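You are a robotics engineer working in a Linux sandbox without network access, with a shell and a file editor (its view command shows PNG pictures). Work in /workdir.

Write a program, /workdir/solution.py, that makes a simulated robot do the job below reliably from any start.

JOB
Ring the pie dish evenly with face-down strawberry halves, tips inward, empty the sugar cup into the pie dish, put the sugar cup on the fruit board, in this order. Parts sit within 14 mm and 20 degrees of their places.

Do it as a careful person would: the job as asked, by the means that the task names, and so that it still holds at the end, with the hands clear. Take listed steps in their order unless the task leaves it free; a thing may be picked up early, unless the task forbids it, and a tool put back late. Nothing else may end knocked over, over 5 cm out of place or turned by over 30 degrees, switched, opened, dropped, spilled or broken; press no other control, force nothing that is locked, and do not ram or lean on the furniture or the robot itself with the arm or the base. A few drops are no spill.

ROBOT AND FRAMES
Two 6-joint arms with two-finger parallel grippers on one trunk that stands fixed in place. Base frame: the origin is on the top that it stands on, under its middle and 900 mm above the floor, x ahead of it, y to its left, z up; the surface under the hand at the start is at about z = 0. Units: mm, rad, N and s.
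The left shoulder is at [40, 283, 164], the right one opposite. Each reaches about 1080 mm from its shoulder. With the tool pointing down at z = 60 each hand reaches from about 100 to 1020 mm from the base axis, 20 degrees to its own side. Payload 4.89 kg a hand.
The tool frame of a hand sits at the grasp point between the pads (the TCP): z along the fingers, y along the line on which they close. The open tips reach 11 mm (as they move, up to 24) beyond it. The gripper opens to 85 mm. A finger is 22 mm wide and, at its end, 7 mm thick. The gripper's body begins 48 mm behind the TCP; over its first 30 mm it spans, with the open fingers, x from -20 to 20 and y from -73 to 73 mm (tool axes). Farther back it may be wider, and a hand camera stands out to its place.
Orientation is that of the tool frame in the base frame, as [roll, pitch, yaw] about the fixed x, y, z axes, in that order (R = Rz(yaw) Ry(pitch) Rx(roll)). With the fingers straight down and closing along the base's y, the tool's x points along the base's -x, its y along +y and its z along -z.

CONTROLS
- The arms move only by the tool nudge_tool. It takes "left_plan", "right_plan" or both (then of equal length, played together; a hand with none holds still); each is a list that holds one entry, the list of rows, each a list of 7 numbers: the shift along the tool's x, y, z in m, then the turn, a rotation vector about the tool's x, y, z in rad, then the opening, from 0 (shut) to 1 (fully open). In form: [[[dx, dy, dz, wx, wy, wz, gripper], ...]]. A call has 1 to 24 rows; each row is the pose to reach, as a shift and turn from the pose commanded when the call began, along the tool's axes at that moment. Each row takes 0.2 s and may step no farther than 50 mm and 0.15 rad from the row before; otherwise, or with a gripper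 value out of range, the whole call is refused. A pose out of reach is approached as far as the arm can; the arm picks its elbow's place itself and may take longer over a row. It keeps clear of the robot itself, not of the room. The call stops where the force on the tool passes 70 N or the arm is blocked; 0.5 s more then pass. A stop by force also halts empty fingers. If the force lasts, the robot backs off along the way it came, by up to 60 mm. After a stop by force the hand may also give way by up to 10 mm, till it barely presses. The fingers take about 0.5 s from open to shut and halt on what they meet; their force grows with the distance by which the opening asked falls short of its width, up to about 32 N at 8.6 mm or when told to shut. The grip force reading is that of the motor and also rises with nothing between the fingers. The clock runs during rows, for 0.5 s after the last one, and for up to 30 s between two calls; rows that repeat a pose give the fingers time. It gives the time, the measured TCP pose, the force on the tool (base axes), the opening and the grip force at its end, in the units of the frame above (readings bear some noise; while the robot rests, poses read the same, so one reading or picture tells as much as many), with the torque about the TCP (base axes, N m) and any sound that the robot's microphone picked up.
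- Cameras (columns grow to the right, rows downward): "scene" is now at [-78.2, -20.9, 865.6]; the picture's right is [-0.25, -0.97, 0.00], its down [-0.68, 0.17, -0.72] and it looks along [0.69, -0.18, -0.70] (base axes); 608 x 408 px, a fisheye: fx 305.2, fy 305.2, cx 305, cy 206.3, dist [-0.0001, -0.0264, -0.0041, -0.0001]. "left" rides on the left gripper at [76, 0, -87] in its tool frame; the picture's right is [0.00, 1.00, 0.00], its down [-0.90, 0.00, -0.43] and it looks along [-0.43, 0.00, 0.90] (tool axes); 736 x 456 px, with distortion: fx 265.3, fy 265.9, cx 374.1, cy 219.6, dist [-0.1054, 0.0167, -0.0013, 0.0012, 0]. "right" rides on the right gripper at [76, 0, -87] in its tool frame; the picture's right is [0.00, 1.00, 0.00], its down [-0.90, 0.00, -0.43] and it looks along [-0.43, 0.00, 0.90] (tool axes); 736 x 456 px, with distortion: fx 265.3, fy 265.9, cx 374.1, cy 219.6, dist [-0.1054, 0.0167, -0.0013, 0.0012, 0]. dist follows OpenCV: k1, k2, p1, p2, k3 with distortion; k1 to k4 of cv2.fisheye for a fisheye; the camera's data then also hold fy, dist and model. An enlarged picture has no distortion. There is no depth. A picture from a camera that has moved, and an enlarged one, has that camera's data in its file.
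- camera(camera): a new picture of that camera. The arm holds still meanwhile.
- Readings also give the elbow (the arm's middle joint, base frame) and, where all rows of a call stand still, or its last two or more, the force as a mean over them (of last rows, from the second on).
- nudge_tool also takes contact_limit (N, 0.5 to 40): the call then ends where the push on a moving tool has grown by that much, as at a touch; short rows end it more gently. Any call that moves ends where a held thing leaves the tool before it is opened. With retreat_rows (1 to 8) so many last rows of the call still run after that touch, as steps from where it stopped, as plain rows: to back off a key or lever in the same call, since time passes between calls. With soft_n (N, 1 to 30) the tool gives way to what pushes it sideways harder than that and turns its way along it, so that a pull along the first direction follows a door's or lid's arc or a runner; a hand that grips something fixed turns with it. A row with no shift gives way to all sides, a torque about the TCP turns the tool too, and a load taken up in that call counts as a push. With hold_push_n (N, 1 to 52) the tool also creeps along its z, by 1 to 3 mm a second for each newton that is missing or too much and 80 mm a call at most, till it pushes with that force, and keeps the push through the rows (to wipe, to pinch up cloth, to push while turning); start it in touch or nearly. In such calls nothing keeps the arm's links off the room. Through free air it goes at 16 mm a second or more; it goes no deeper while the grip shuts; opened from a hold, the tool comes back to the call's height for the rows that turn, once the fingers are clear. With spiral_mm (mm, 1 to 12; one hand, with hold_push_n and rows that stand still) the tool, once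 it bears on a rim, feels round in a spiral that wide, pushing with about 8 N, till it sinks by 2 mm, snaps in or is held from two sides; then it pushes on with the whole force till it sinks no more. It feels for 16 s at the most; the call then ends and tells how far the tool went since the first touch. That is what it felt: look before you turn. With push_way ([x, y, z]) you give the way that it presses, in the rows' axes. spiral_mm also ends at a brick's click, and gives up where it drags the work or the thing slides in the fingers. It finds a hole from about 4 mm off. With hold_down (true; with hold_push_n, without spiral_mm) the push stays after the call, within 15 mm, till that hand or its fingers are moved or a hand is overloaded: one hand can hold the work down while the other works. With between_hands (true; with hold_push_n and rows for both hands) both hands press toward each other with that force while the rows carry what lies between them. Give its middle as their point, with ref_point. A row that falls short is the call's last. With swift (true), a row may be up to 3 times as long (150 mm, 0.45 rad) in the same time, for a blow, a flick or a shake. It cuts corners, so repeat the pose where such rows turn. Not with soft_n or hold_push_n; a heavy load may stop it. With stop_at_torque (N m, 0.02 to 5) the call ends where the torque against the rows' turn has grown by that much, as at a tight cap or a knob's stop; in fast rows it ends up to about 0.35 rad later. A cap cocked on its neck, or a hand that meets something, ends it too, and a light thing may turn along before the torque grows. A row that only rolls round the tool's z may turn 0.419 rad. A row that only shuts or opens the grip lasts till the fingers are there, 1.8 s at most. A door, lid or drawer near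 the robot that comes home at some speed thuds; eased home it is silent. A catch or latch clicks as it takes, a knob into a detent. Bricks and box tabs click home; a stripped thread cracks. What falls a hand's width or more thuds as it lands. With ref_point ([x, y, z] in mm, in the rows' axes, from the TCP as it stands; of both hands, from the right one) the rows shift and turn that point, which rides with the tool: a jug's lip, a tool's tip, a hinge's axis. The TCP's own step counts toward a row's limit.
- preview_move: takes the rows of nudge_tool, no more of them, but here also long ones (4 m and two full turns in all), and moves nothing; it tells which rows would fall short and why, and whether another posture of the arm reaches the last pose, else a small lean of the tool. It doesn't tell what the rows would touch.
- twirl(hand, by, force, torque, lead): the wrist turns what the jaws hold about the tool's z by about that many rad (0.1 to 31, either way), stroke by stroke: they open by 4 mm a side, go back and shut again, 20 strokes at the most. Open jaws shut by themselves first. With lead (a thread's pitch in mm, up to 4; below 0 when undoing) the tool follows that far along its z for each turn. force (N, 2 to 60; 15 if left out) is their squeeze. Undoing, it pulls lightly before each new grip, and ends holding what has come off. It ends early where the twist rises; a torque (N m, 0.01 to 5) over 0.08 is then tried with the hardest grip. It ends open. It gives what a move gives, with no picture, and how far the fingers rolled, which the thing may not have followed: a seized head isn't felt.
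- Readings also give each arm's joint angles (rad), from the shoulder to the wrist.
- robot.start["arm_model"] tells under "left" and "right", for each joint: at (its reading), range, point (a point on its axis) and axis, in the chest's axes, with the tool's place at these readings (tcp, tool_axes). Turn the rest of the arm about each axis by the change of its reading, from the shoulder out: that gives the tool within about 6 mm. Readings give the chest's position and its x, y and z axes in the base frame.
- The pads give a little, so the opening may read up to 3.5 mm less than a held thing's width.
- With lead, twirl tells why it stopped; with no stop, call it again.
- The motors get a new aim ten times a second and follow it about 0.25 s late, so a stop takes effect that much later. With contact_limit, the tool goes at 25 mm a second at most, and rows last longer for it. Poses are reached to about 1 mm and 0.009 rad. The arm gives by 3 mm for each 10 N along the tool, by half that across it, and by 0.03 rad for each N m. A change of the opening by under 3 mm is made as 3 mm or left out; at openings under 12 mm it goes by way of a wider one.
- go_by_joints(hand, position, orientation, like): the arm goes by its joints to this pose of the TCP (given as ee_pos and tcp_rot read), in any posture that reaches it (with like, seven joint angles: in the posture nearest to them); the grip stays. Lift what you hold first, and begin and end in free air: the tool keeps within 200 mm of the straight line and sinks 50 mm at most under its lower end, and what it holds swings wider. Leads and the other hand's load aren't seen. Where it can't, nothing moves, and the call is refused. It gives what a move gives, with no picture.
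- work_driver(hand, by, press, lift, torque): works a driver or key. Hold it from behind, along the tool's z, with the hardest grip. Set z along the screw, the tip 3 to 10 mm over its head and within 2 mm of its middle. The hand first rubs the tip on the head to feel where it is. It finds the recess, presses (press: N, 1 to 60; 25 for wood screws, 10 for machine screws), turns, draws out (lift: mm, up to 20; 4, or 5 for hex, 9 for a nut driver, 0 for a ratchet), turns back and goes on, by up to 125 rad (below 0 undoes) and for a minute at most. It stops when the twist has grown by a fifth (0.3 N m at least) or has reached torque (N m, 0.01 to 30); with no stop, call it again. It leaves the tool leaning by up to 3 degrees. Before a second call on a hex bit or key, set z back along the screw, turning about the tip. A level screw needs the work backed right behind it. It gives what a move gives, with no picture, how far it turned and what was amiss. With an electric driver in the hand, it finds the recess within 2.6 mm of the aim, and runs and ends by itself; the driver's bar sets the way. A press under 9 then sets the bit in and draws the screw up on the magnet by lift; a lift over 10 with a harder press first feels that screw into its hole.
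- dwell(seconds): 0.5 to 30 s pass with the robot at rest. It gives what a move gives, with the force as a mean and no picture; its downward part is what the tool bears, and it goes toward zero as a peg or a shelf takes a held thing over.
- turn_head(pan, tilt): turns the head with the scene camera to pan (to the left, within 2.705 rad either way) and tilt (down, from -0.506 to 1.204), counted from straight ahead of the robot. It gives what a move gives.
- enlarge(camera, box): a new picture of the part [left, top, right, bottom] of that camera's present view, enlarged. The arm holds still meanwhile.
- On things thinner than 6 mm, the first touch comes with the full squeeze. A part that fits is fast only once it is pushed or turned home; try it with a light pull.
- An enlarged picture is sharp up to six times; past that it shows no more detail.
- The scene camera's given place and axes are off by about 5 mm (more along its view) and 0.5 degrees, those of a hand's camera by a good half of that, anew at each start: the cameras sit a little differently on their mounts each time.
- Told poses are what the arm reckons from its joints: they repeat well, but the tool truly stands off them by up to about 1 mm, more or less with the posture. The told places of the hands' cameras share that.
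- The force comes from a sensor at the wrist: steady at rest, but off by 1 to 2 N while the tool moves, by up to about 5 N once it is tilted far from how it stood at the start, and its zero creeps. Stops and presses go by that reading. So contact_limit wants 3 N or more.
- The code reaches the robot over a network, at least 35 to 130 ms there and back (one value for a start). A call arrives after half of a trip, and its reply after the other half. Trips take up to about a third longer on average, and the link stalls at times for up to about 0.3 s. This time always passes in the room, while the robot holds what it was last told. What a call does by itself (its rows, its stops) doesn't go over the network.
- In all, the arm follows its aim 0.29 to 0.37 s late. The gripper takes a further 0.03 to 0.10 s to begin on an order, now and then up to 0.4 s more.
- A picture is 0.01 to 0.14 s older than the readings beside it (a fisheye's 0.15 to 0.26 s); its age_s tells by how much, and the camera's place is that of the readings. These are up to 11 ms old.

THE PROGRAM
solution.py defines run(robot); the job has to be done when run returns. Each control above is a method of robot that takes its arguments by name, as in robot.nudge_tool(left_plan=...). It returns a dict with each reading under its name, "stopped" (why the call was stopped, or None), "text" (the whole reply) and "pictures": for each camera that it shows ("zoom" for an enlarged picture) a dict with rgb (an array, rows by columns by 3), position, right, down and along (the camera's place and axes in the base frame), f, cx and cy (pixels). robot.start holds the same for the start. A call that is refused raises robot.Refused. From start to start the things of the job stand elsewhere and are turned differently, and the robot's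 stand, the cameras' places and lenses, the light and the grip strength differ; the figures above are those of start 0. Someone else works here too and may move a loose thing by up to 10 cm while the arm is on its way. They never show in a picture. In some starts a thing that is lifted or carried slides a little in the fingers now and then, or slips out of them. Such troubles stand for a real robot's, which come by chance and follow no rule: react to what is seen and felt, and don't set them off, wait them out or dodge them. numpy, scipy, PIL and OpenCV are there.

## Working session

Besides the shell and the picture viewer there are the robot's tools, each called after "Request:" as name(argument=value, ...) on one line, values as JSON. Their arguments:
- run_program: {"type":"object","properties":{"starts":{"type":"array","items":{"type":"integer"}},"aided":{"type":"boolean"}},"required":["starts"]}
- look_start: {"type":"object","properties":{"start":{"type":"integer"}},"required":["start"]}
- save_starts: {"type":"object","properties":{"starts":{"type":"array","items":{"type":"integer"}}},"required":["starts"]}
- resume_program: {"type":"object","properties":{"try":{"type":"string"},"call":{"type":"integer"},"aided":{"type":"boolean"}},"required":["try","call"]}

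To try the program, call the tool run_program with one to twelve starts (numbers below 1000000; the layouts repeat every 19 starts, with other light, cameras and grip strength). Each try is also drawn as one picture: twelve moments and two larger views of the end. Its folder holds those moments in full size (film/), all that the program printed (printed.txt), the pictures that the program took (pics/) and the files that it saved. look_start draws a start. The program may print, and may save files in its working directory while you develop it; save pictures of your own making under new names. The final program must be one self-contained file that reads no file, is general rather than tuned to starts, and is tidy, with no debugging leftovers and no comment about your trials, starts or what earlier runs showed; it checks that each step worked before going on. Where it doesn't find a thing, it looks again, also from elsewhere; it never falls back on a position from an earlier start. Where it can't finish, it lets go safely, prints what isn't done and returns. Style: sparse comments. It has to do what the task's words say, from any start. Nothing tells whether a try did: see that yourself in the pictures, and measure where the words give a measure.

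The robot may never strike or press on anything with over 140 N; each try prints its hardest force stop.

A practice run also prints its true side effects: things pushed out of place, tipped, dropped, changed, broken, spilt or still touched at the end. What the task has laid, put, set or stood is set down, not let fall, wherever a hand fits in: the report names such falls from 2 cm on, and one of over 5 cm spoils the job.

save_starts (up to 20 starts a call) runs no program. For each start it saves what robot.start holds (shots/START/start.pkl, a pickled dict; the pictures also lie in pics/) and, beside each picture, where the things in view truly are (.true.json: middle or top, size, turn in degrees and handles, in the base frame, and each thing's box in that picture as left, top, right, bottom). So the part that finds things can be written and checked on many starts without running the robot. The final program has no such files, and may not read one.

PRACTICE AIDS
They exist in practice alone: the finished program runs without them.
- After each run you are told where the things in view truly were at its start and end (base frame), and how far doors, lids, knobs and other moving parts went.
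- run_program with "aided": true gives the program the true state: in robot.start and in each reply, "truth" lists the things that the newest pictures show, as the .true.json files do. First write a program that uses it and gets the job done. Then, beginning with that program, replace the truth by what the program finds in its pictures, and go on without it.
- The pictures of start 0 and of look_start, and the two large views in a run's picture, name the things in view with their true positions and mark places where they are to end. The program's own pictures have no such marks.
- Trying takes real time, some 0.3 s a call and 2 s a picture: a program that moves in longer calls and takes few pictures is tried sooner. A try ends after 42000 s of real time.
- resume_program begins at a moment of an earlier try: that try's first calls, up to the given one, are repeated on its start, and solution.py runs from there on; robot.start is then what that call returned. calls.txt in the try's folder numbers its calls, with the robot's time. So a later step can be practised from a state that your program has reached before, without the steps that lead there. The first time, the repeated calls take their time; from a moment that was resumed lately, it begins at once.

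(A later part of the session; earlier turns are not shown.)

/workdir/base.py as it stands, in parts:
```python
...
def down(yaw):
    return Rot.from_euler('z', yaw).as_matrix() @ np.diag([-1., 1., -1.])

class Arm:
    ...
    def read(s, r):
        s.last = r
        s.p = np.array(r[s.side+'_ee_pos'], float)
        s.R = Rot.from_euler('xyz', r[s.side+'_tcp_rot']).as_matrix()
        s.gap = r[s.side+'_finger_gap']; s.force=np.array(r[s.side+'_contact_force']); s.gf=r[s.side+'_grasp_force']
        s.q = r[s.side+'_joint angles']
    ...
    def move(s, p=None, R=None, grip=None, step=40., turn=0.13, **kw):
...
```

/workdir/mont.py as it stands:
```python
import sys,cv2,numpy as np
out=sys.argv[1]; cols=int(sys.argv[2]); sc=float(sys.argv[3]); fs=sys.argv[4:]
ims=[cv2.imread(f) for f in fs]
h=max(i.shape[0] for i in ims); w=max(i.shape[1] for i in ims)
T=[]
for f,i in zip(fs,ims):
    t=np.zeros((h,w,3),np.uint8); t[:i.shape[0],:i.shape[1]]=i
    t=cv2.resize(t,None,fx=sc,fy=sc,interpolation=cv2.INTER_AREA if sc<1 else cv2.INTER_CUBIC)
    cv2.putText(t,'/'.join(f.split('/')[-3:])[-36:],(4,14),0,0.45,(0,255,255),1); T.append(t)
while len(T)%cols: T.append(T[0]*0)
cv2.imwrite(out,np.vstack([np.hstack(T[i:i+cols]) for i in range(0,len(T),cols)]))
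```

View /workdir/pics/a.png

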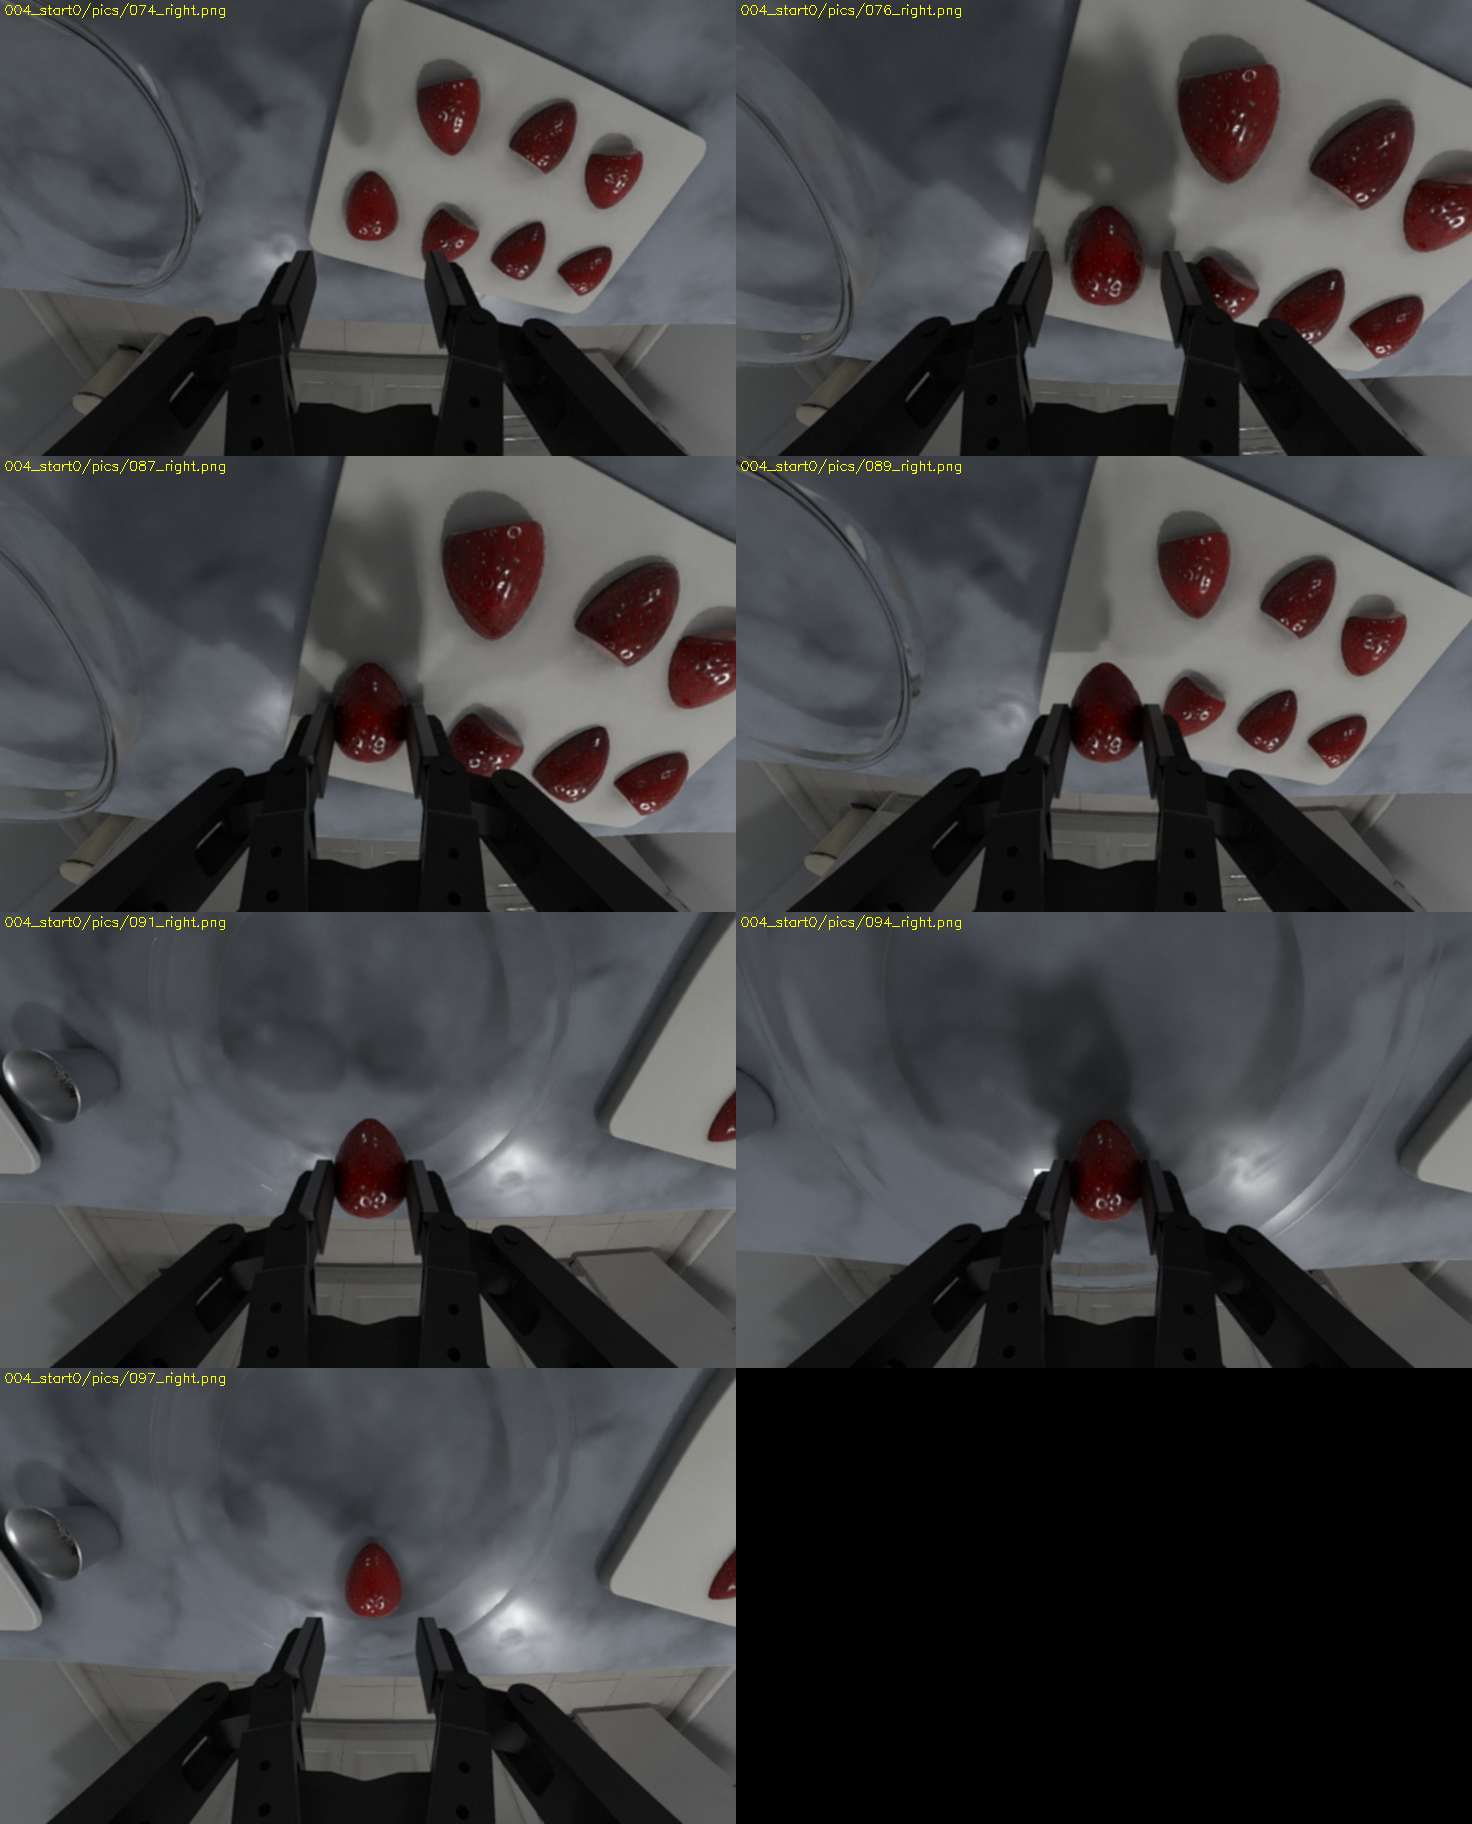

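```bash
cd /workdir; cat base.py > solution.py; cat >> solution.py <<'E'

def things(r,n):
    T=r['truth']; T = T['things'] if isinstance(T,dict) else T
    return [t for t in T if t['name']==n]
def lean(head,th):
    return down(head+np.pi)@Rot.from_euler('y',th).as_matrix()
def run(robot):
    g = lambda n:things(robot.start,n)
    L,A = Arm(robot,'left'),Arm(robot,'right')
    dish=np.array(g('pie dish')[0]['centre']); cup=np.array(g('sugar cup')[0]['centre']); board=np.array(g('fruit board')[0]['centre'])
    A.move([560,-400,300])
    for k,gaps in ((4,(35,32,29)),(5,(34,31,28,25)),(6,(33,30,27,0))):
        h=g('strawberry half')[k]
        yaw=np.radians((h['yaw']+180)%180-90)
        t=np.radians(h['yaw']+90); d=np.array([np.cos(t),np.sin(t),0])
        c=np.array(h['centre'])-5*d
        L.move([c[0],c[1],90],down(yaw),grip=50/85)
        L.move([c[0],c[1],36.5],step=15)
        for gap in gaps:
            r=L.move(grip=gap/85); r=robot.dwell(seconds=0.5); L.read(r)
            print('grip',k,gap,L.gap,L.gf,L.force)
        L.move(grip=50/85)
        L.move([c[0],c[1],90])
    robot.camera(camera='left')
    L.move([330,60,220],down(-0.5)@Rot.from_euler('y',-0.4).as_matrix())
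    robot.turn_head(pan=-0.25,tilt=0.85)
    hd=np.pi/2; th=np.radians(58)
    A.move([cup[0],cup[1],100],lean(hd,th),grip=70/85); print(A.q)
    robot.camera(camera='right')
    r=A.move([cup[0],cup[1],28],step=5,contact_limit=4); print(r['stopped'],A.p,A.q)
    robot.camera(camera='right'); robot.camera(camera='left');robot.enlarge(camera='left',box=[250,100,500,260]); robot.enlarge(camera='scene',box=[250,150,450,280])
    A.move(grip=0); print(A.gap,A.gf,A.force)
    A.move([cup[0],cup[1],90],step=15)
    r=robot.camera(camera='right'); print(things(r,'sugar cup'),A.force)
    A.move([dish[0],dish[1]-25,90],step=20)
    for a,z in ((20,90),(-10,95),(-30,100),(-45,105),(-60,110),(-72,115)):
        r=A.move([dish[0],dish[1]-20,z],lean(hd,np.radians(a)),turn=0.06)
        print(a,r['stopped'],A.p,A.q,A.force)
        r=robot.camera(camera='right'); print(things(r,'sugar cup'))
        if a<-40: robot.enlarge(camera='left',box=[250,60,650,310])
    robot.dwell(seconds=2)
    robot.enlarge(camera='right',box=[290,150,460,320])
    A.move([dish[0],dish[1]-20,115],lean(hd,0)); robot.enlarge(camera='right',box=[290,150,460,320])
    A.move([dish[0],dish[1]-20,115],lean(hd,th)); r=robot.camera(camera='right'); print(things(r,'sugar cup'),A.force)
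    A.move([cup[0],cup[1],90]); A.move([cup[0],cup[1],45]); r=A.move([cup[0],cup[1],20],step=4,contact_limit=4); print(A.p)
    A.move(grip=70/85); A.move([cup[0],cup[1],120])
    A.move([dish[0],dish[1],160],down(0)); robot.camera(camera='right');robot.enlarge(camera='right',box=[200,20,550,300])
E
```

```text
(no output)
```

Request:
run_program(starts=[0], aided=true)

```text
start 0: the program ran to its end; ended at 96 s after 78 calls; force stops 0; side effects: halved berry broken; halved berry broken; picture: runs/005_start0/film.png
truly, at the start (base frame, mm): pie dish middle [614.0, -110.0, 20.0], turned -84.0 degrees; strawberry half middle [631.0, 95.0, 21.0], turned 94.0 degrees; strawberry half middle [658.0, 150.0, 21.0], turned -115.0 degrees; strawberry half middle [659.0, 214.0, 21.0], turned 70.0 degrees; strawberry half middle [675.0, 278.0, 21.0], turned 51.0 degrees; strawberry half middle [572.0, 139.0, 21.0], turned -75.0 degrees; strawberry half middle [575.0, 206.0, 21.0], turned 62.0 degrees; strawberry half middle [602.0, 262.0, 21.0], turned -77.0 degrees; sugar cup middle [634.0, -304.0, 17.0], turned -21.0 degrees; fruit board middle [620.0, 193.0, 6.0], turned 77.0 degrees; strawberry top middle [409.0, 281.0, 21.0], turned -116.0 degrees; strawberry top middle [434.0, 281.0, 13.0], turned -98.0 degrees; strawberry slice middle [335.0, 2.0, 70.0], turned -155.0 degrees; strawberry slice middle [333.0, -23.0, 54.0], turned -47.0 degrees; strawberry slice middle [344.0, 16.0, 60.0], turned 86.0 degrees; strawberry slice middle [316.0, -28.0, 55.0], turned -32.0 degrees
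truly, at the end (base frame, mm): pie dish middle [614.0, -110.0, 20.0], turned -84.0 degrees; strawberry half middle [631.0, 95.0, 21.0], turned 94.0 degrees; strawberry half middle [658.0, 150.0, 21.0], turned -115.0 degrees; strawberry half middle [659.0, 214.0, 21.0], turned 70.0 degrees; strawberry half middle [675.0, 278.0, 21.0], turned 51.0 degrees; strawberry half middle [573.0, 139.0, 21.0], turned -75.0 degrees; strawberry half middle [575.0, 207.0, 21.0], turned 61.0 degrees; strawberry half middle [602.0, 262.0, 21.0], turned -78.0 degrees; sugar cup middle [634.0, -304.0, 17.0], turned -21.0 degrees; fruit board middle [620.0, 193.0, 6.0], turned 77.0 degrees; strawberry slice middle [335.0, 2.0, 70.0], turned -155.0 degrees; strawberry slice middle [344.0, 16.0, 60.0], turned 86.0 degrees; strawberry slice middle [307.0, 32.0, 56.0], turned 110.0 degrees; strawberry slice middle [315.0, 41.0, 51.0], turned -86.0 degrees; strawberry slice middle [337.0, 18.0, 55.0], turned 4.0 degrees; strawberry slice middle [304.0, 9.0, 59.0], turned -82.0 degrees
truly, parts that move: kitchen scale tare button slides from 0 (shut) to 2 (open) mm: -0 at the start, -0 to -0 on the way, -0 at the end; clamshell lid turns from 0 (shut) to 180 (open) degrees: 180 at the start, 180 to 180 on the way, 180 at the end
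grip 4 35 35.5 0.7 [0.1 0.2 0.7]
grip 4 32 33.9 7.5 [-0.1 -0.1  0.5]
grip 4 29 33.5 12.8 [-0.2 -0.1  0.4]
grip 5 34 33.5 0.1 [-0.1 -0.2  0.3]
grip 5 31 32.4 4.1 [0.3 0.1 0.1]
grip 5 28 31.6 9.0 [-0.2  0.2  0.4]
grip 5 25 30.4 17.0 [ 0.1 -0.1  0. ]
grip 6 33 34.3 5.1 [-0.3  0.   0.9]
grip 6 30 33.9 9.5 [-0.2  0.2  0. ]
grip 6 27 33.5 16.1 [-0.2 -0.1  0.2]
grip 6 0 27.7 27.6 [0.  0.3 0.9]
[-0.387, 0.464, 0.0, 1.847, 1.768, 0.67, 0.916]
None [ 634.2 -304.5   28.4] [-0.387, 0.592, 0.0, 1.883, 1.934, 0.67, 0.915]
45.2 31.4 [-4.6  5.2  2.7]
[{'name': 'sugar cup', 'centre': [634.0, -303.0, 78.0], 'size': [46.0, 45.0, 34.0], 'yaw': -21.0, 'tilt': 0, 'foot_top_z': [60.0, 95.0]}] [-4.   4.7 -1.8]
20 None [ 613.8 -130.2   90.3] [0.131, 0.405, 0.0, 1.826, 2.274, 1.227, 1.707] [-1.5  1.7 -1.1]
[{'name': 'sugar cup', 'centre': [614.0, -137.0, 81.0], 'size': [46.0, 45.0, 34.0], 'yaw': -16.0, 'tilt': 38, 'foot_top_z': [49.0, 112.0]}]
-10 None [ 614.7 -130.1   95.1] [0.33, 0.478, 0.0, 1.635, 2.061, 1.735, 1.904] [ 0.3 -0.8  0.4]
[{'name': 'sugar cup', 'centre': [615.0, -141.0, 90.0], 'size': [46.0, 45.0, 34.0], 'yaw': -8.0, 'tilt': 68, 'foot_top_z': [56.0, 123.0]}]
-30 None [ 613.5 -129.6  100.1] [0.443, 0.583, 0.0, 1.482, 1.82, 2.039, 2.072] [ 1.5 -2.1  1.4]
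[{'name': 'sugar cup', 'centre': [613.0, -142.0, 99.0], 'size': [46.0, 45.0, 34.0], 'yaw': -1.0, 'tilt': 88, 'foot_top_z': [69.0, 128.0]}]
-45 None [ 614.5 -130.   104.5] [0.506, 0.681, 0.0, 1.353, 1.583, 2.238, 2.236] [ 1.8 -3.   2.2]
[{'name': 'sugar cup', 'centre': [614.0, -142.0, 106.0], 'size': [46.0, 45.0, 34.0], 'yaw': 5.0, 'tilt': 103, 'foot_top_z': [74.0, 139.0]}]
-60 None [ 614.  -130.3  110.3] [0.553, 0.798, 0.0, 1.199, 1.25, 2.4, 2.468] [ 2.1 -3.   3. ]
[{'name': 'sugar cup', 'centre': [614.0, -141.0, 115.0], 'size': [46.0, 45.0, 34.0], 'yaw': 10.0, 'tilt': 118, 'foot_top_z': [81.0, 149.0]}]
-72 None [ 613.3 -130.2  115.2] [0.576, 0.901, 0.0, 1.066, 0.942, 2.492, 2.691] [ 2.4 -2.9  3.8]
[{'name': 'sugar cup', 'centre': [613.0, -140.0, 122.0], 'size': [46.0, 45.0, 34.0], 'yaw': 14.0, 'tilt': 130, 'foot_top_z': [88.0, 155.0]}]
[{'name': 'sugar cup', 'centre': [613.0, -129.0, 104.0], 'size': [46.0, 45.0, 34.0], 'yaw': -21.0, 'tilt': 0, 'foot_top_z': [86.0, 121.0]}] [-3.9  4.7 -1.6]
[ 634.6 -304.3   28.8]
```

```bash
cd /workdir; ls runs/005_start0/pics/*.png | xargs -n1 basename | tr '\n' ' '; python3 mont.py pics/a.png 3 0.8 $(ls runs/005_start0/pics/*.png | tail -n +4)
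```

```text
000_left.png 000_right.png 000_scene.png 044_left.png 049_right.png 051_right.png 052_left.png 053_zoom.png 054_zoom.png 058_right.png 062_right.png 064_right.png 066_right.png 069_right.png 070_zoom.png 072_right.png 073_zoom.png 075_right.png 076_zoom.png 079_zoom.png 081_zoom.png 084_right.png 093_right.png 094_zoom.png 
```

View /workdir/pics/a.png

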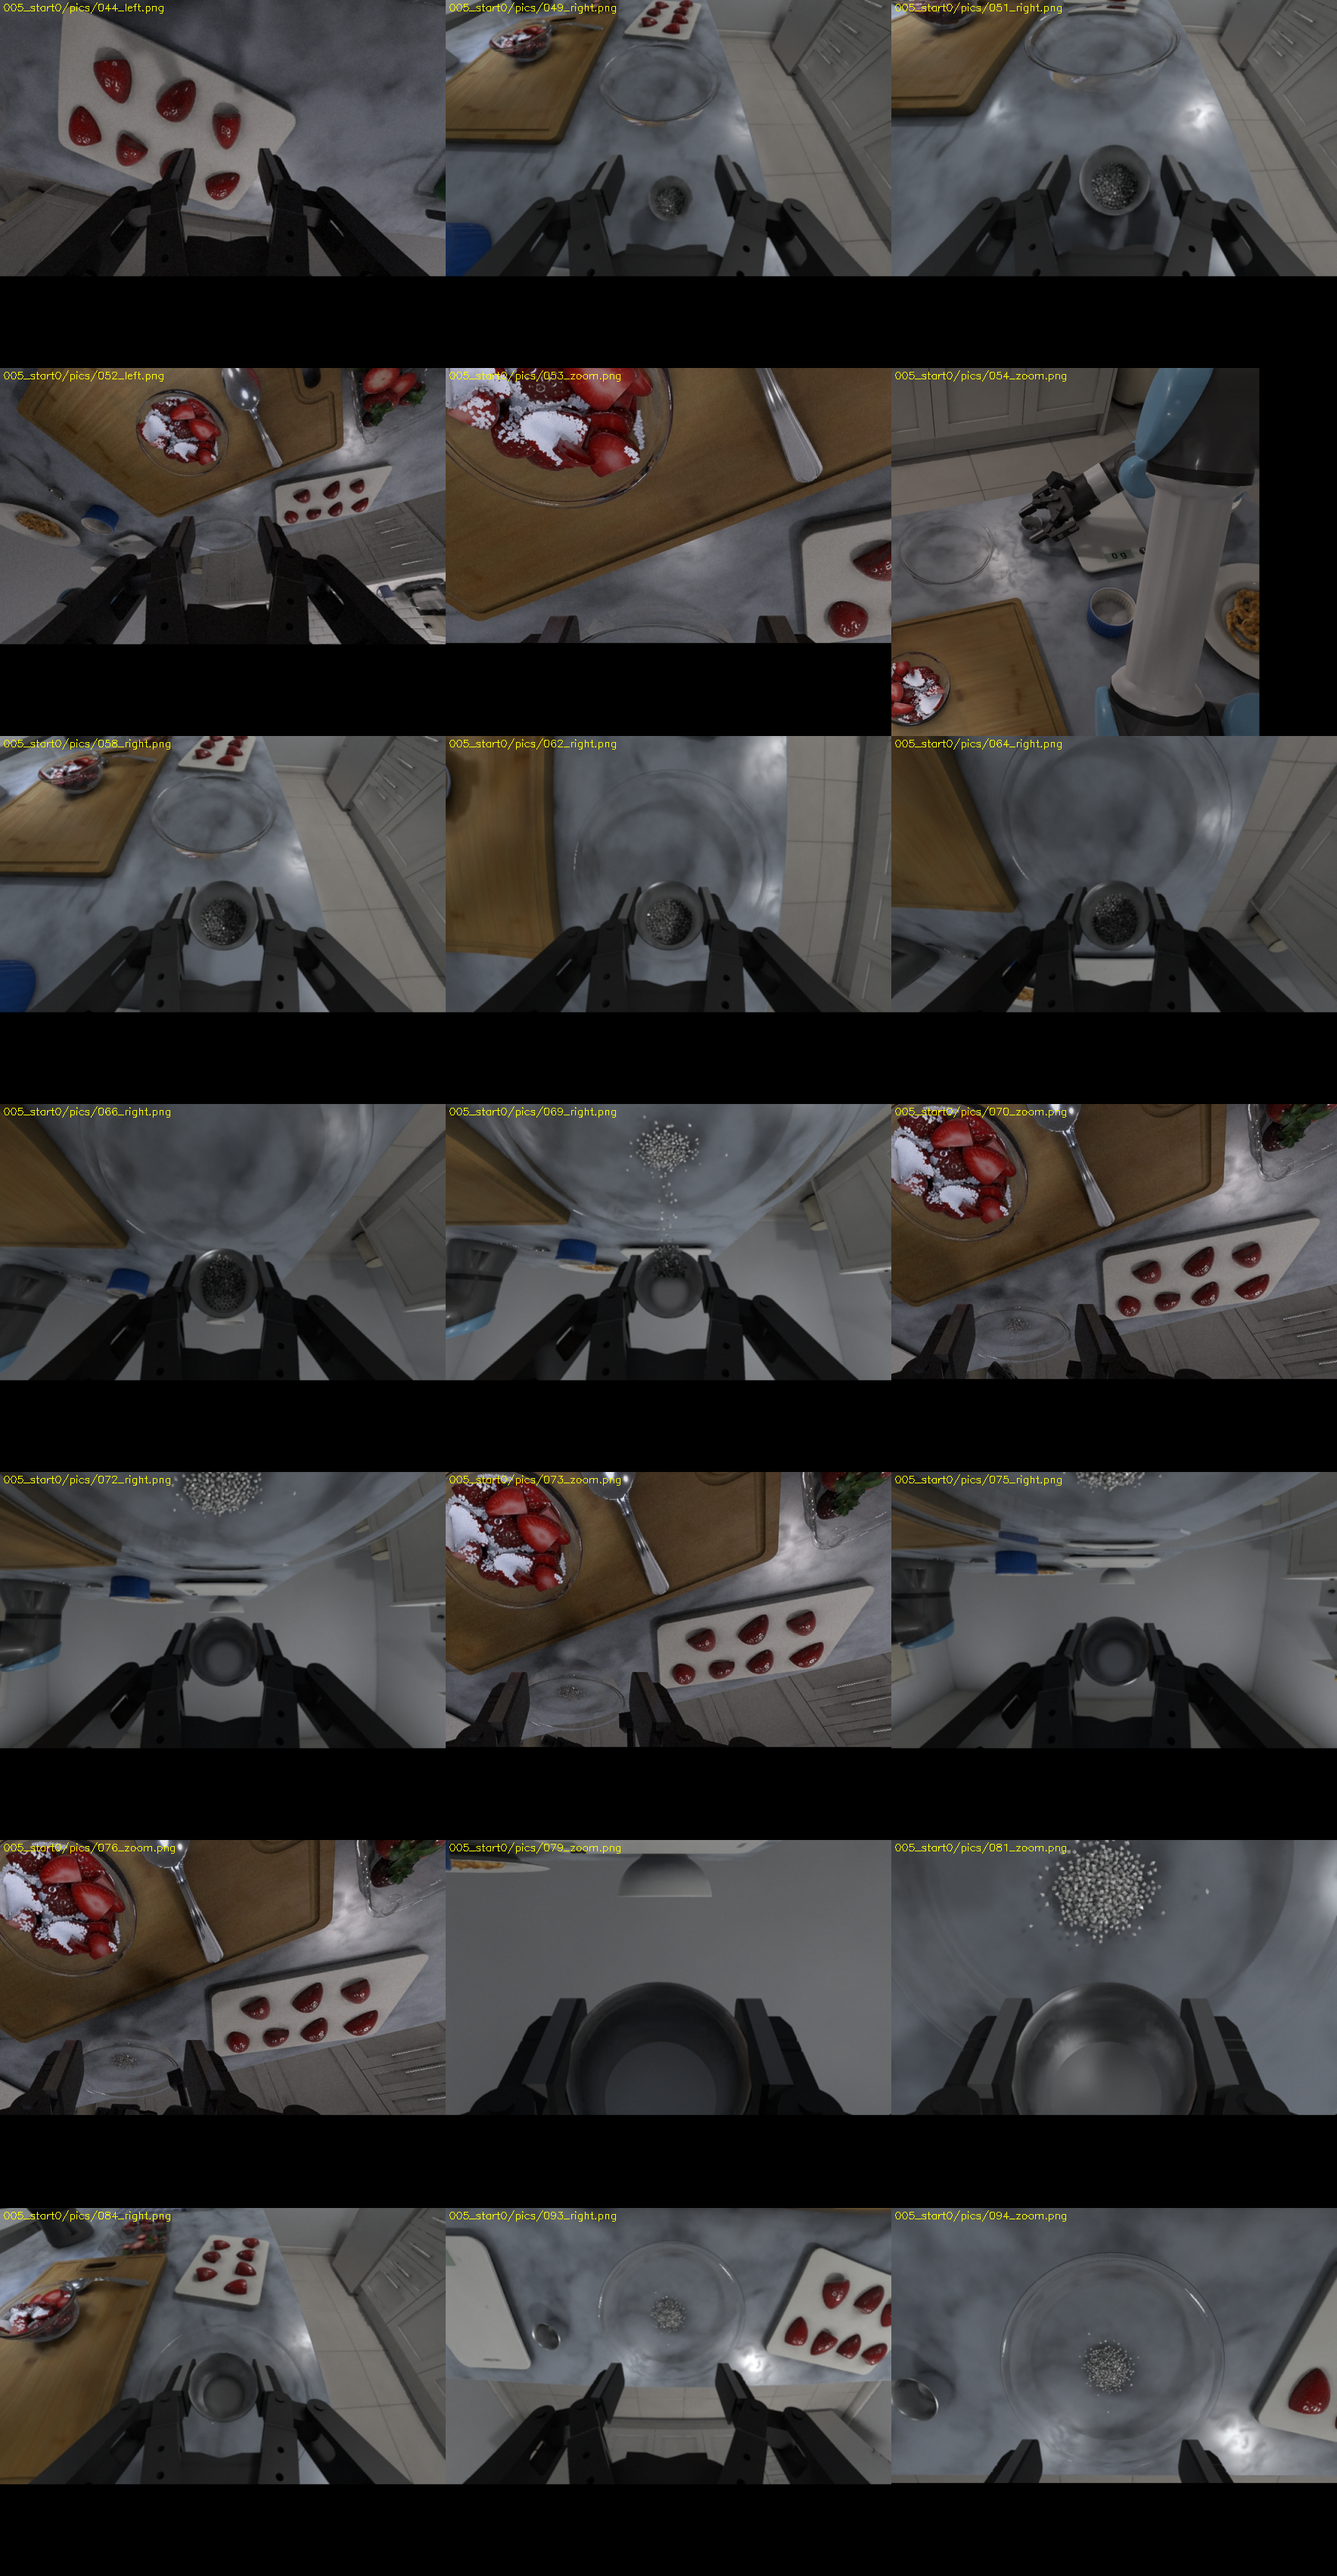

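```bash
cd /workdir; cat > rec.py <<'E'
import pickle
class Rec:
    """development only: records pictures with readings and truth"""
    def __init__(s, robot):
        s.r=robot; s.start=robot.start; s.Refused=robot.Refused; s.last=robot.start; s.n=0; s.tag=''
    def __getattr__(s,name):
        f=getattr(s.r,name)
        def call(**kw):
            out=f(**kw)
            if 'left_ee_pos' in out: s.last=out
            for c,p in out.get('pictures',{}).items():
                q={k:v for k,v in p.items() if k!='rgb'}
                cv2.imwrite(f'p{s.n:03d}_{s.tag}.png',p['rgb'][...,::-1])
                pickle.dump(dict(pic=q,cam=kw.get('camera'),zoom=c=='zoom',truth=out.get('truth'),read={k:v for k,v in s.last.items() if k not in('pictures','truth','text')}),open(f'p{s.n:03d}_{s.tag}.pkl','wb')); s.n+=1
            return out
        return call
E
cat base.py rec.py > solution.py; cat >> solution.py <<'E'

def things(r,n):
    T=r['truth']; T = T['things'] if isinstance(T,dict) else T
    return [t for t in T if t['name']==n]
def lean(head,th):
    return down(head+np.pi)@Rot.from_euler('y',th).as_matrix()
def zoom(robot,A,c,half):
    r=robot.enlarge(camera=A.side,box=[int(x) for x in (c[0]-half[0],c[1]-half[1],c[0]+half[0],c[1]+half[1])])
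def run(robot):
    robot=Rec(robot)
    g = lambda n:things(robot.start,n)
    L,A = Arm(robot,'left'),Arm(robot,'right')
    dish=np.array(g('pie dish')[0]['centre']); cup=np.array(g('sugar cup')[0]['centre']); board=np.array(g('fruit board')[0]['centre'])
    L.move([500,400,300],down(0))
    A.move([cup[0]+76,cup[1],60],down(0)); robot.tag='cup'; zoom(robot,A,(374,95),(150,93))
    A.move([cup[0]+60,cup[1],120])
    for y in (-1.57,0,1.57):
        A.move([dish[0]+45*np.cos(y),dish[1]+45*np.sin(y),160],down(y)); robot.tag='dish'; zoom(robot,A,(374,140),(220,138))
    A.move([500,-400,300],down(0))
    for h in g('strawberry half'):
        c=h['centre']
        L.move([c[0]+76,c[1],60],down(0)); robot.tag='top'; zoom(robot,L,(374,95),(100,62))
    for h in g('strawberry half')[:4]:
        c=h['centre']; t=np.radians((h['yaw']+90)%180-90)
        L.move([c[0]-40*np.cos(t),c[1]-40*np.sin(t),60],down(t)); robot.tag='side'; zoom(robot,L,(374,290),(100,62))
E
```

```text
(no output)
```

Request:
run_program(starts=[1,2], aided=true)

```text
start 1: the program ran to its end; ended at 42 s after 33 calls; force stops 0; side effects: none; picture: runs/006_start1/film.png
truly, at the start (base frame, mm): pie dish middle [676.0, -99.0, 20.0], turned -94.0 degrees; strawberry half middle [717.0, 128.0, 21.0], turned 120.0 degrees; strawberry half middle [716.0, 190.0, 21.0], turned -89.0 degrees; strawberry half middle [689.0, 247.0, 21.0], turned 97.0 degrees; strawberry half middle [674.0, 312.0, 21.0], turned 78.0 degrees; strawberry half middle [645.0, 142.0, 21.0], turned -49.0 degrees; strawberry half middle [617.0, 202.0, 21.0], turned 88.0 degrees; strawberry half middle [616.0, 265.0, 21.0], turned -50.0 degrees; sugar cup middle [723.0, -282.0, 17.0], turned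 -25.0 degrees; fruit board middle [663.0, 211.0, 6.0], turned 103.0 degrees; strawberry top middle [459.0, 281.0, 21.0], turned -116.0 degrees; strawberry top middle [484.0, 281.0, 13.0], turned -98.0 degrees; strawberry top middle [446.0, 309.0, 10.0], turned -96.0 degrees; strawberry top middle [421.0, 279.0, 11.0], turned -111.0 degrees; clamshell lid middle [415.0, 296.0, 13.0], turned to 180.0 degrees (shut 0.0, open 180.0); strawberry top middle [473.0, 337.0, 10.0], turned -101.0 degrees
truly, at the end (base frame, mm): pie dish middle [676.0, -99.0, 20.0], turned -94.0 degrees; strawberry half middle [717.0, 128.0, 21.0], turned 120.0 degrees; strawberry half middle [716.0, 190.0, 21.0], turned -89.0 degrees; strawberry half middle [689.0, 247.0, 21.0], turned 97.0 degrees; strawberry half middle [674.0, 312.0, 21.0], turned 78.0 degrees; strawberry half middle [645.0, 142.0, 21.0], turned -49.0 degrees; strawberry half middle [617.0, 202.0, 21.0], turned 88.0 degrees; strawberry half middle [616.0, 265.0, 21.0], turned -50.0 degrees; sugar cup middle [723.0, -282.0, 17.0], turned -25.0 degrees; fruit board middle [663.0, 211.0, 6.0], turned 103.0 degrees; strawberry top middle [484.0, 281.0, 13.0], turned -98.0 degrees; strawberry top middle [473.0, 337.0, 10.0], turned -101.0 degrees; strawberry top middle [459.0, 281.0, 21.0], turned -116.0 degrees; strawberry top middle [446.0, 309.0, 10.0], turned -96.0 degrees; strawberry top middle [421.0, 279.0, 11.0], turned -111.0 degrees; clamshell lid middle [415.0, 296.0, 13.0], turned to 180.0 degrees (shut 0.0, open 180.0)
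truly, parts that move: clamshell lid turns from 0 (shut) to 180 (open) degrees: 180 at the start, 180 to 180 on the way, 180 at the end; kitchen scale tare button slides from 0 (shut) to 2 (open) mm: -0 at the start, -0 to -0 on the way, -0 at the end

start 2: the program ran to its end; ended at 40 s after 33 calls; force stops 0; side effects: none; picture: runs/006_start2/film.png
truly, at the start (base frame, mm): pie dish middle [670.0, -65.0, 20.0], turned 147.0 degrees; strawberry half middle [624.0, 346.0, 21.0], turned -70.0 degrees; strawberry half middle [613.0, 285.0, 21.0], turned 81.0 degrees; strawberry half middle [630.0, 224.0, 21.0], turned -94.0 degrees; strawberry half middle [632.0, 157.0, 21.0], turned -113.0 degrees; strawberry half middle [692.0, 319.0, 21.0], turned 121.0 degrees; strawberry half middle [708.0, 255.0, 21.0], turned -102.0 degrees; strawberry half middle [698.0, 193.0, 21.0], turned 119.0 degrees; sugar cup middle [629.0, -306.0, 17.0], turned 166.0 degrees; fruit board middle [661.0, 255.0, 6.0], turned -87.0 degrees; strawberry slice middle [385.0, -48.0, 70.0], turned -155.0 degrees; strawberry slice middle [383.0, -73.0, 54.0], turned -47.0 degrees; strawberry slice middle [394.0, -34.0, 60.0], turned 86.0 degrees; strawberry slice middle [372.0, -55.0, 60.0], turned 126.0 degrees; strawberry slice middle [366.0, -78.0, 55.0], turned -32.0 degrees; strawberry slice middle [393.0, -56.0, 48.0], turned -38.0 degrees
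truly, at the end (base frame, mm): pie dish middle [670.0, -65.0, 20.0], turned 147.0 degrees; strawberry half middle [624.0, 346.0, 21.0], turned -70.0 degrees; strawberry half middle [613.0, 285.0, 21.0], turned 81.0 degrees; strawberry half middle [630.0, 224.0, 21.0], turned -94.0 degrees; strawberry half middle [632.0, 157.0, 21.0], turned -113.0 degrees; strawberry half middle [692.0, 319.0, 21.0], turned 121.0 degrees; strawberry half middle [708.0, 255.0, 21.0], turned -102.0 degrees; strawberry half middle [698.0, 193.0, 21.0], turned 119.0 degrees; sugar cup middle [629.0, -306.0, 17.0], turned 166.0 degrees; fruit board middle [661.0, 255.0, 6.0], turned -87.0 degrees; strawberry top middle [484.0, 231.0, 13.0], turned -98.0 degrees; strawberry top middle [459.0, 231.0, 21.0], turned -116.0 degrees; strawberry top middle [446.0, 259.0, 10.0], turned -96.0 degrees; strawberry top middle [473.0, 287.0, 10.0], turned -101.0 degrees; strawberry top middle [421.0, 229.0, 11.0], turned -111.0 degrees; clamshell lid middle [415.0, 246.0, 13.0], turned to 180.0 degrees (shut 0.0, open 180.0)
truly, parts that move: kitchen scale tare button slides from 0 (shut) to 2 (open) mm: -0 at the start, -0 to -0 on the way, -0 at the end; clamshell lid turns from 0 (shut) to 180 (open) degrees: 180 at the start, 180 to 180 on the way, 180 at the end
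```

```bash
cd /workdir; ls runs/006_start1 | head -50 | tr '\n' ' '; cat > vis0.py <<'E'
import numpy as np, cv2, pickle, glob
def load(f):
    f=f[:-4]; d=pickle.load(open(f+'.pkl','rb')); d['pic']['rgb']=cv2.imread(f+'.png')[...,::-1].copy(); return d
def project(p,X):
    v=(np.asarray(X,float)-p['position'])@np.array([p['right'],p['down'],p['along']]).T
    x,y=v[...,0]/v[...,2],v[...,1]/v[...,2]
    if 'dist' in p:
        k1,k2,p1,p2,k3=p['dist']; r=x*x+y*y; s=1+k1*r+k2*r*r
        x,y=x*s+2*p1*x*y+p2*(r+2*x*x),y*s+p1*(r+2*y*y)+2*p2*x*y
    return np.stack([p['f']*x+p['cx'],p.get('fy',p['f'])*y+p['cy']],-1)
def rect(p,c,z,half,res,yaw=0):
    a=np.arange(-half,half,res); U,V=np.meshgrid(a,a,indexing='ij')
    X=np.stack([c[0]+U*np.cos(yaw)-V*np.sin(yaw),c[1]+U*np.sin(yaw)+V*np.cos(yaw),U*0+z],-1)
    m=project(p,X).astype('f4'); return cv2.remap(p['rgb'],m[...,0],m[...,1],cv2.INTER_LINEAR)
E
python3 - <<'E'
from vis0 import *
rows=[]
for s in (1,2):
    row=[]
    for f in sorted(glob.glob(f'runs/006_start{s}/**/p*_top.png',recursive=True)):
        d=load(f); p=d['pic']
        h=min([t for t in d['truth'] if t['name']=='strawberry half'],key=lambda t:np.hypot(*(t['centre'][:2]-p['position'][:2])))
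        im=rect(p,h['centre'],13,30,0.25,np.radians(h['yaw']+90)).copy()
        cv2.rectangle(im,(120-76,120-86),(120+76,120+86),(0,255,0),1); row.append(im)
    rows.append(np.hstack(row))
cv2.imwrite('pics/a.png',np.vstack(rows)[...,::-1])
E
python3 mont.py pics/b.png 3 0.75 $(find runs/006_start1 -name 'p*_side.png'|sort) $(find runs/006_start1 runs/006_start2 -name 'p*_dish.png' -o -name 'p*_cup.png'|sort)
```

```text
calls.txt film film.png p000_cup.pkl p000_cup.png p001_dish.pkl p001_dish.png p002_dish.pkl p002_dish.png p003_dish.pkl p003_dish.png p004_top.pkl p004_top.png p005_top.pkl p005_top.png p006_top.pkl p006_top.png p007_top.pkl p007_top.png p008_top.pkl p008_top.png p009_top.pkl p009_top.png p010_top.pkl p010_top.png p011_side.pkl p011_side.png p012_side.pkl p012_side.png p013_side.pkl p013_side.png p014_side.pkl p014_side.png pics printed.txt solution.py 
```

View /workdir/pics/a.png

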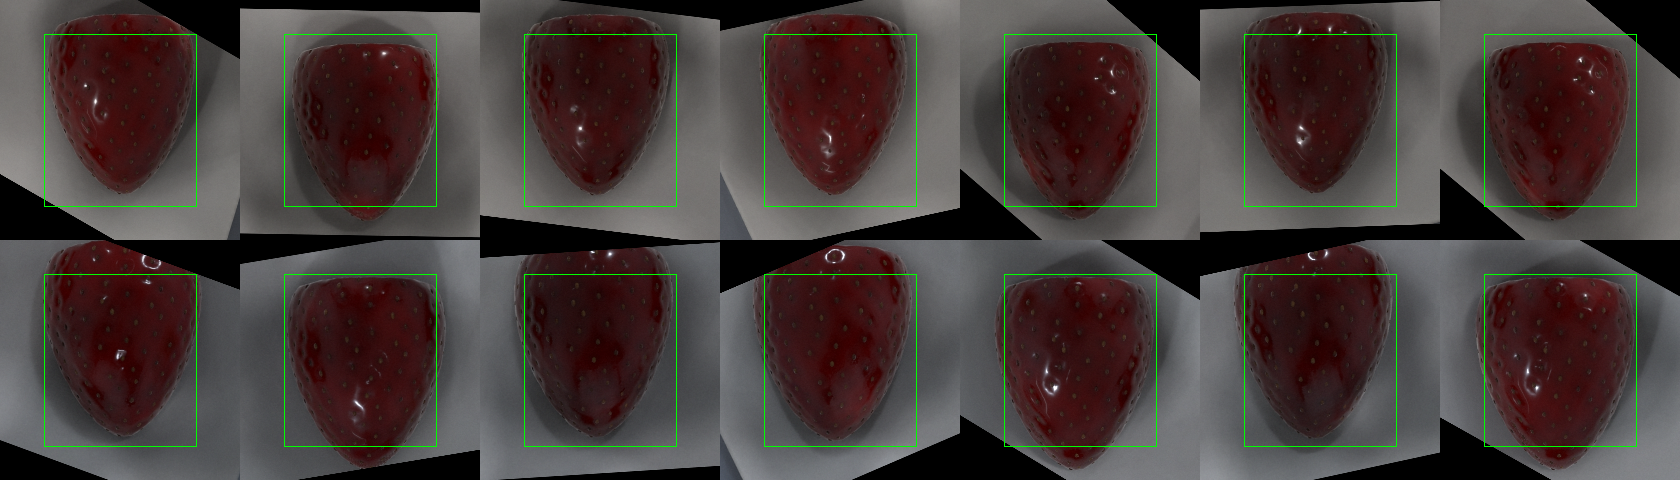

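View /workdir/pics/b.png

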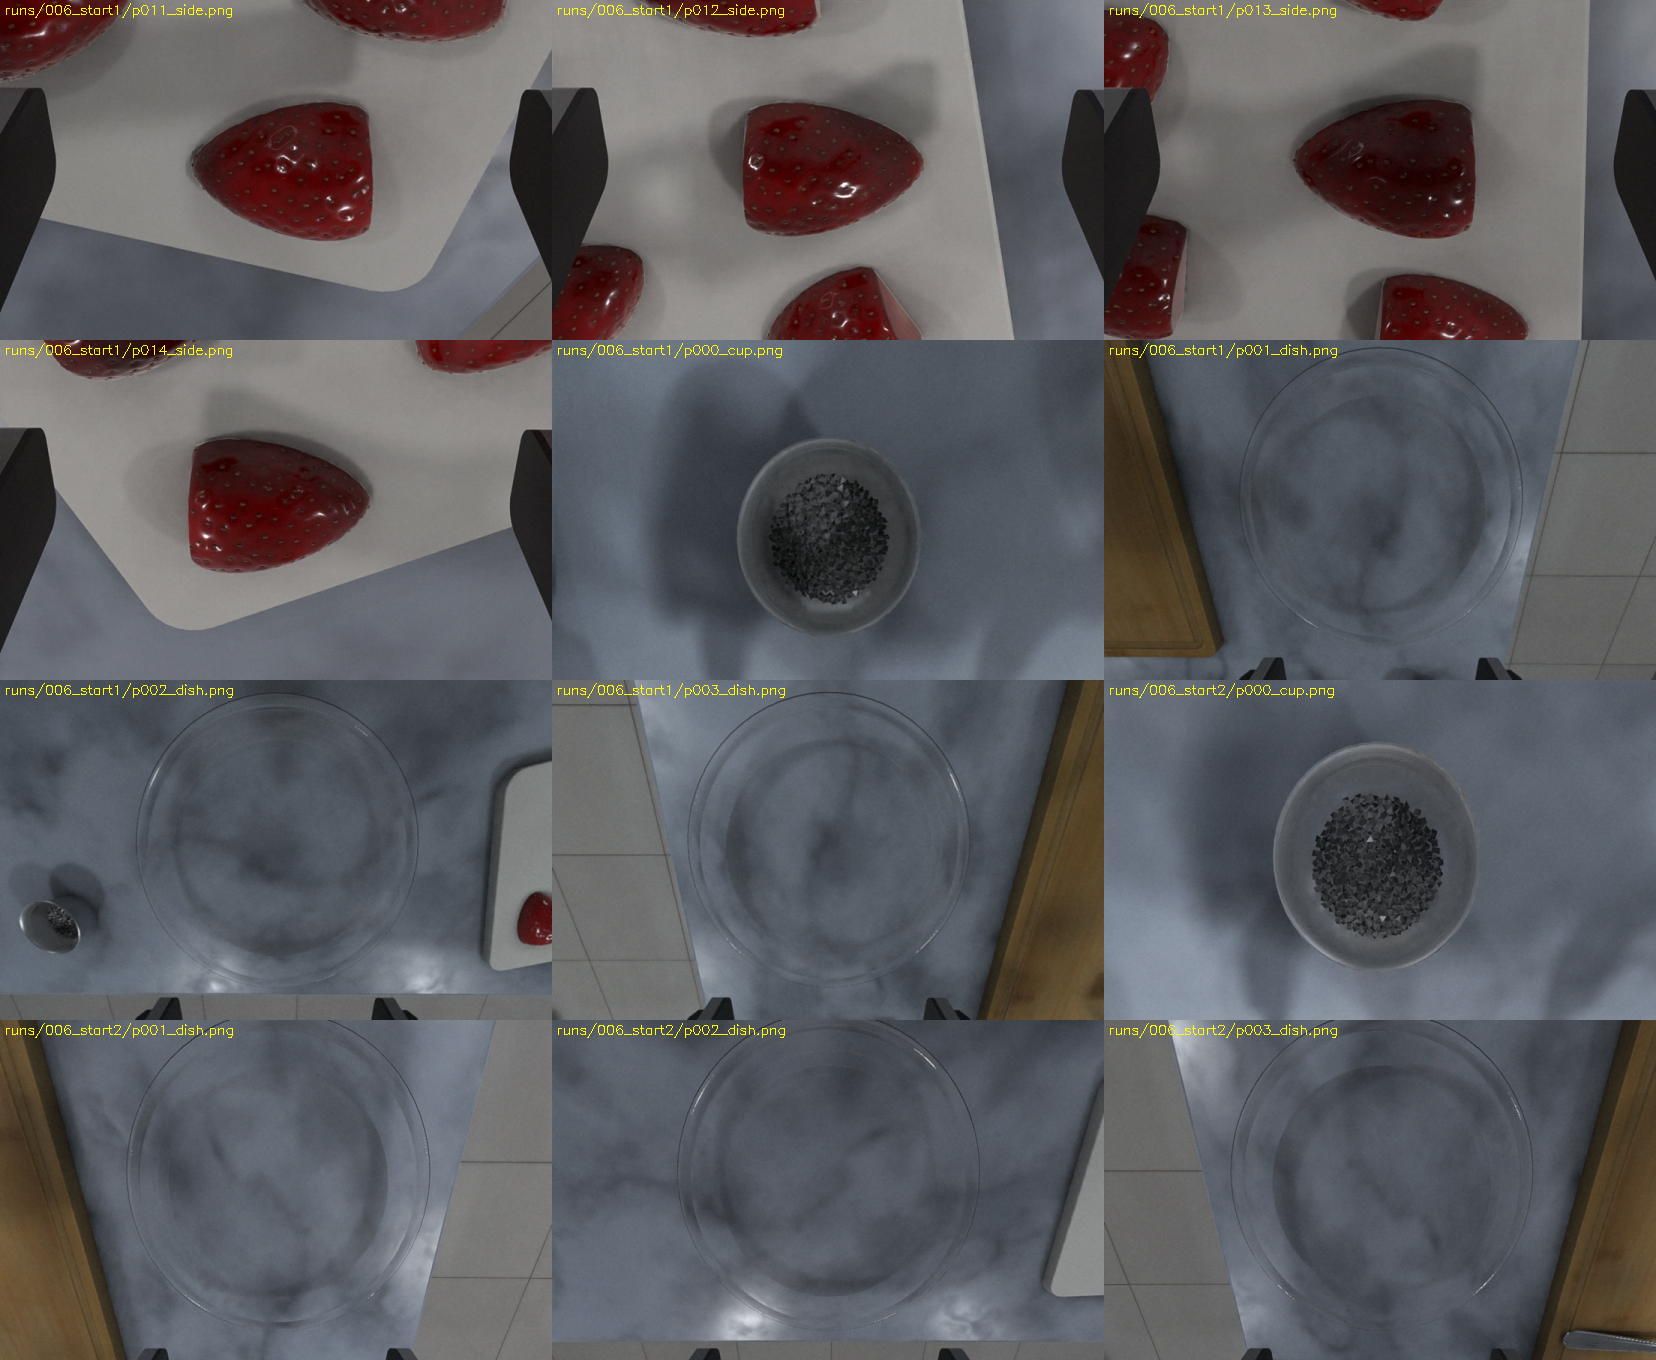

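```bash
cd /workdir; cat > fitshape.py <<'E'
from vis0 import *
from scipy.optimize import least_squares
from scipy.spatial.transform import Rotation as Rot
A=np.linspace(0,2*np.pi,48,endpoint=False); D=np.array([np.cos(A),np.sin(A)])
obs=[]
for s in (1,2):
  for f in sorted(glob.glob(f'runs/006_start{s}/p*_top.png')+glob.glob(f'runs/006_start{s}/p*_side.png')):
    d=load(f); p=d['pic']; im=cv2.GaussianBlur(p['rgb'].astype('f4'),(0,0),1)
    m=((im[...,0]-im[...,1])/(im[...,0]+im[...,1]+10)>0.16).astype('u1')
    cs,_=cv2.findContours(m,cv2.RETR_EXTERNAL,cv2.CHAIN_APPROX_NONE)
    for c in cs:
        x,y,w,h=cv2.boundingRect(c)
        if cv2.contourArea(c)<5000 or x==0 or y==0 or x+w>=736 or y+h>=m.shape[0]: continue
        c=cv2.convexHull(c)[:,0].astype(float); r=np.c_[(c-[p['cx'],p['cy']])/p['f'],np.ones(len(c))]
        M=np.array([p['right'],p['down'],p['along']]); w_=r.mean(0)@M; P=p['position']+w_*(20-p['position'][2])/w_[2]
        hh=min([t for t in d['truth'] if t['name']=='strawberry half'],key=lambda t:np.hypot(*(t['centre'][:2]-P[:2])))
        obs.append((s-1,p['position'],M,r,hh))
print(len(obs))
S=np.array([-21.5,-19.5,-16,-11,-5,2,9,14,18,20.5,21.5]); a=np.linspace(0,np.pi,13)
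def res(x):
    w=x[12:12+len(S)]; k=x[12+len(S)]; sc=x[13+len(S)]
    V=np.array([[s*sc,ww*np.cos(t),k*ww*np.sin(t)] for s,ww in zip(S,w) for t in a]); out=[]
    for s,C,M,r,h in obs:
        e=x[6*s:6*s+6]; C=C+e[:3]@M; R=Rot.from_rotvec(e[3:]).apply(r)@M
        P=C[:2]+R[:,:2]*((12-C[2])/R[:,2:])
        X=Rot.from_euler('z',h['yaw']+90,degrees=True).apply(V)+[*h['centre'][:2],12]
        Q=C[:2]+(X-C)[:,:2]*((12-C[2])/(X-C)[:,2:])
        out.append((P@D).max(0)-(Q@D).max(0))
    return np.r_[np.concatenate(out),x[[0,1,2,6,7,8]]/2,x[[3,4,5,9,10,11]]/0.003]
x0=np.r_[np.zeros(12),[14.5,16.5,18,18.6,18.2,16.3,12.6,9,5.2,2.5,.5],0.96,1]
r=least_squares(res,x0); np.set_printoptions(precision=3,suppress=True); print(r.x[:6],r.x[6:12],r.x[12:],r.fun.std())
E
python3 fitshape.py
```

```text
16
[-1.368 -0.432 -7.195 -0.002 -0.    -0.005] [ 0.718  2.391  5.297  0.002 -0.002  0.002] [13.937 16.263 17.517 18.124 17.534 15.808 12.719  9.822  6.688  3.648
  1.844  1.049  1.017] 0.5125006144409296
```

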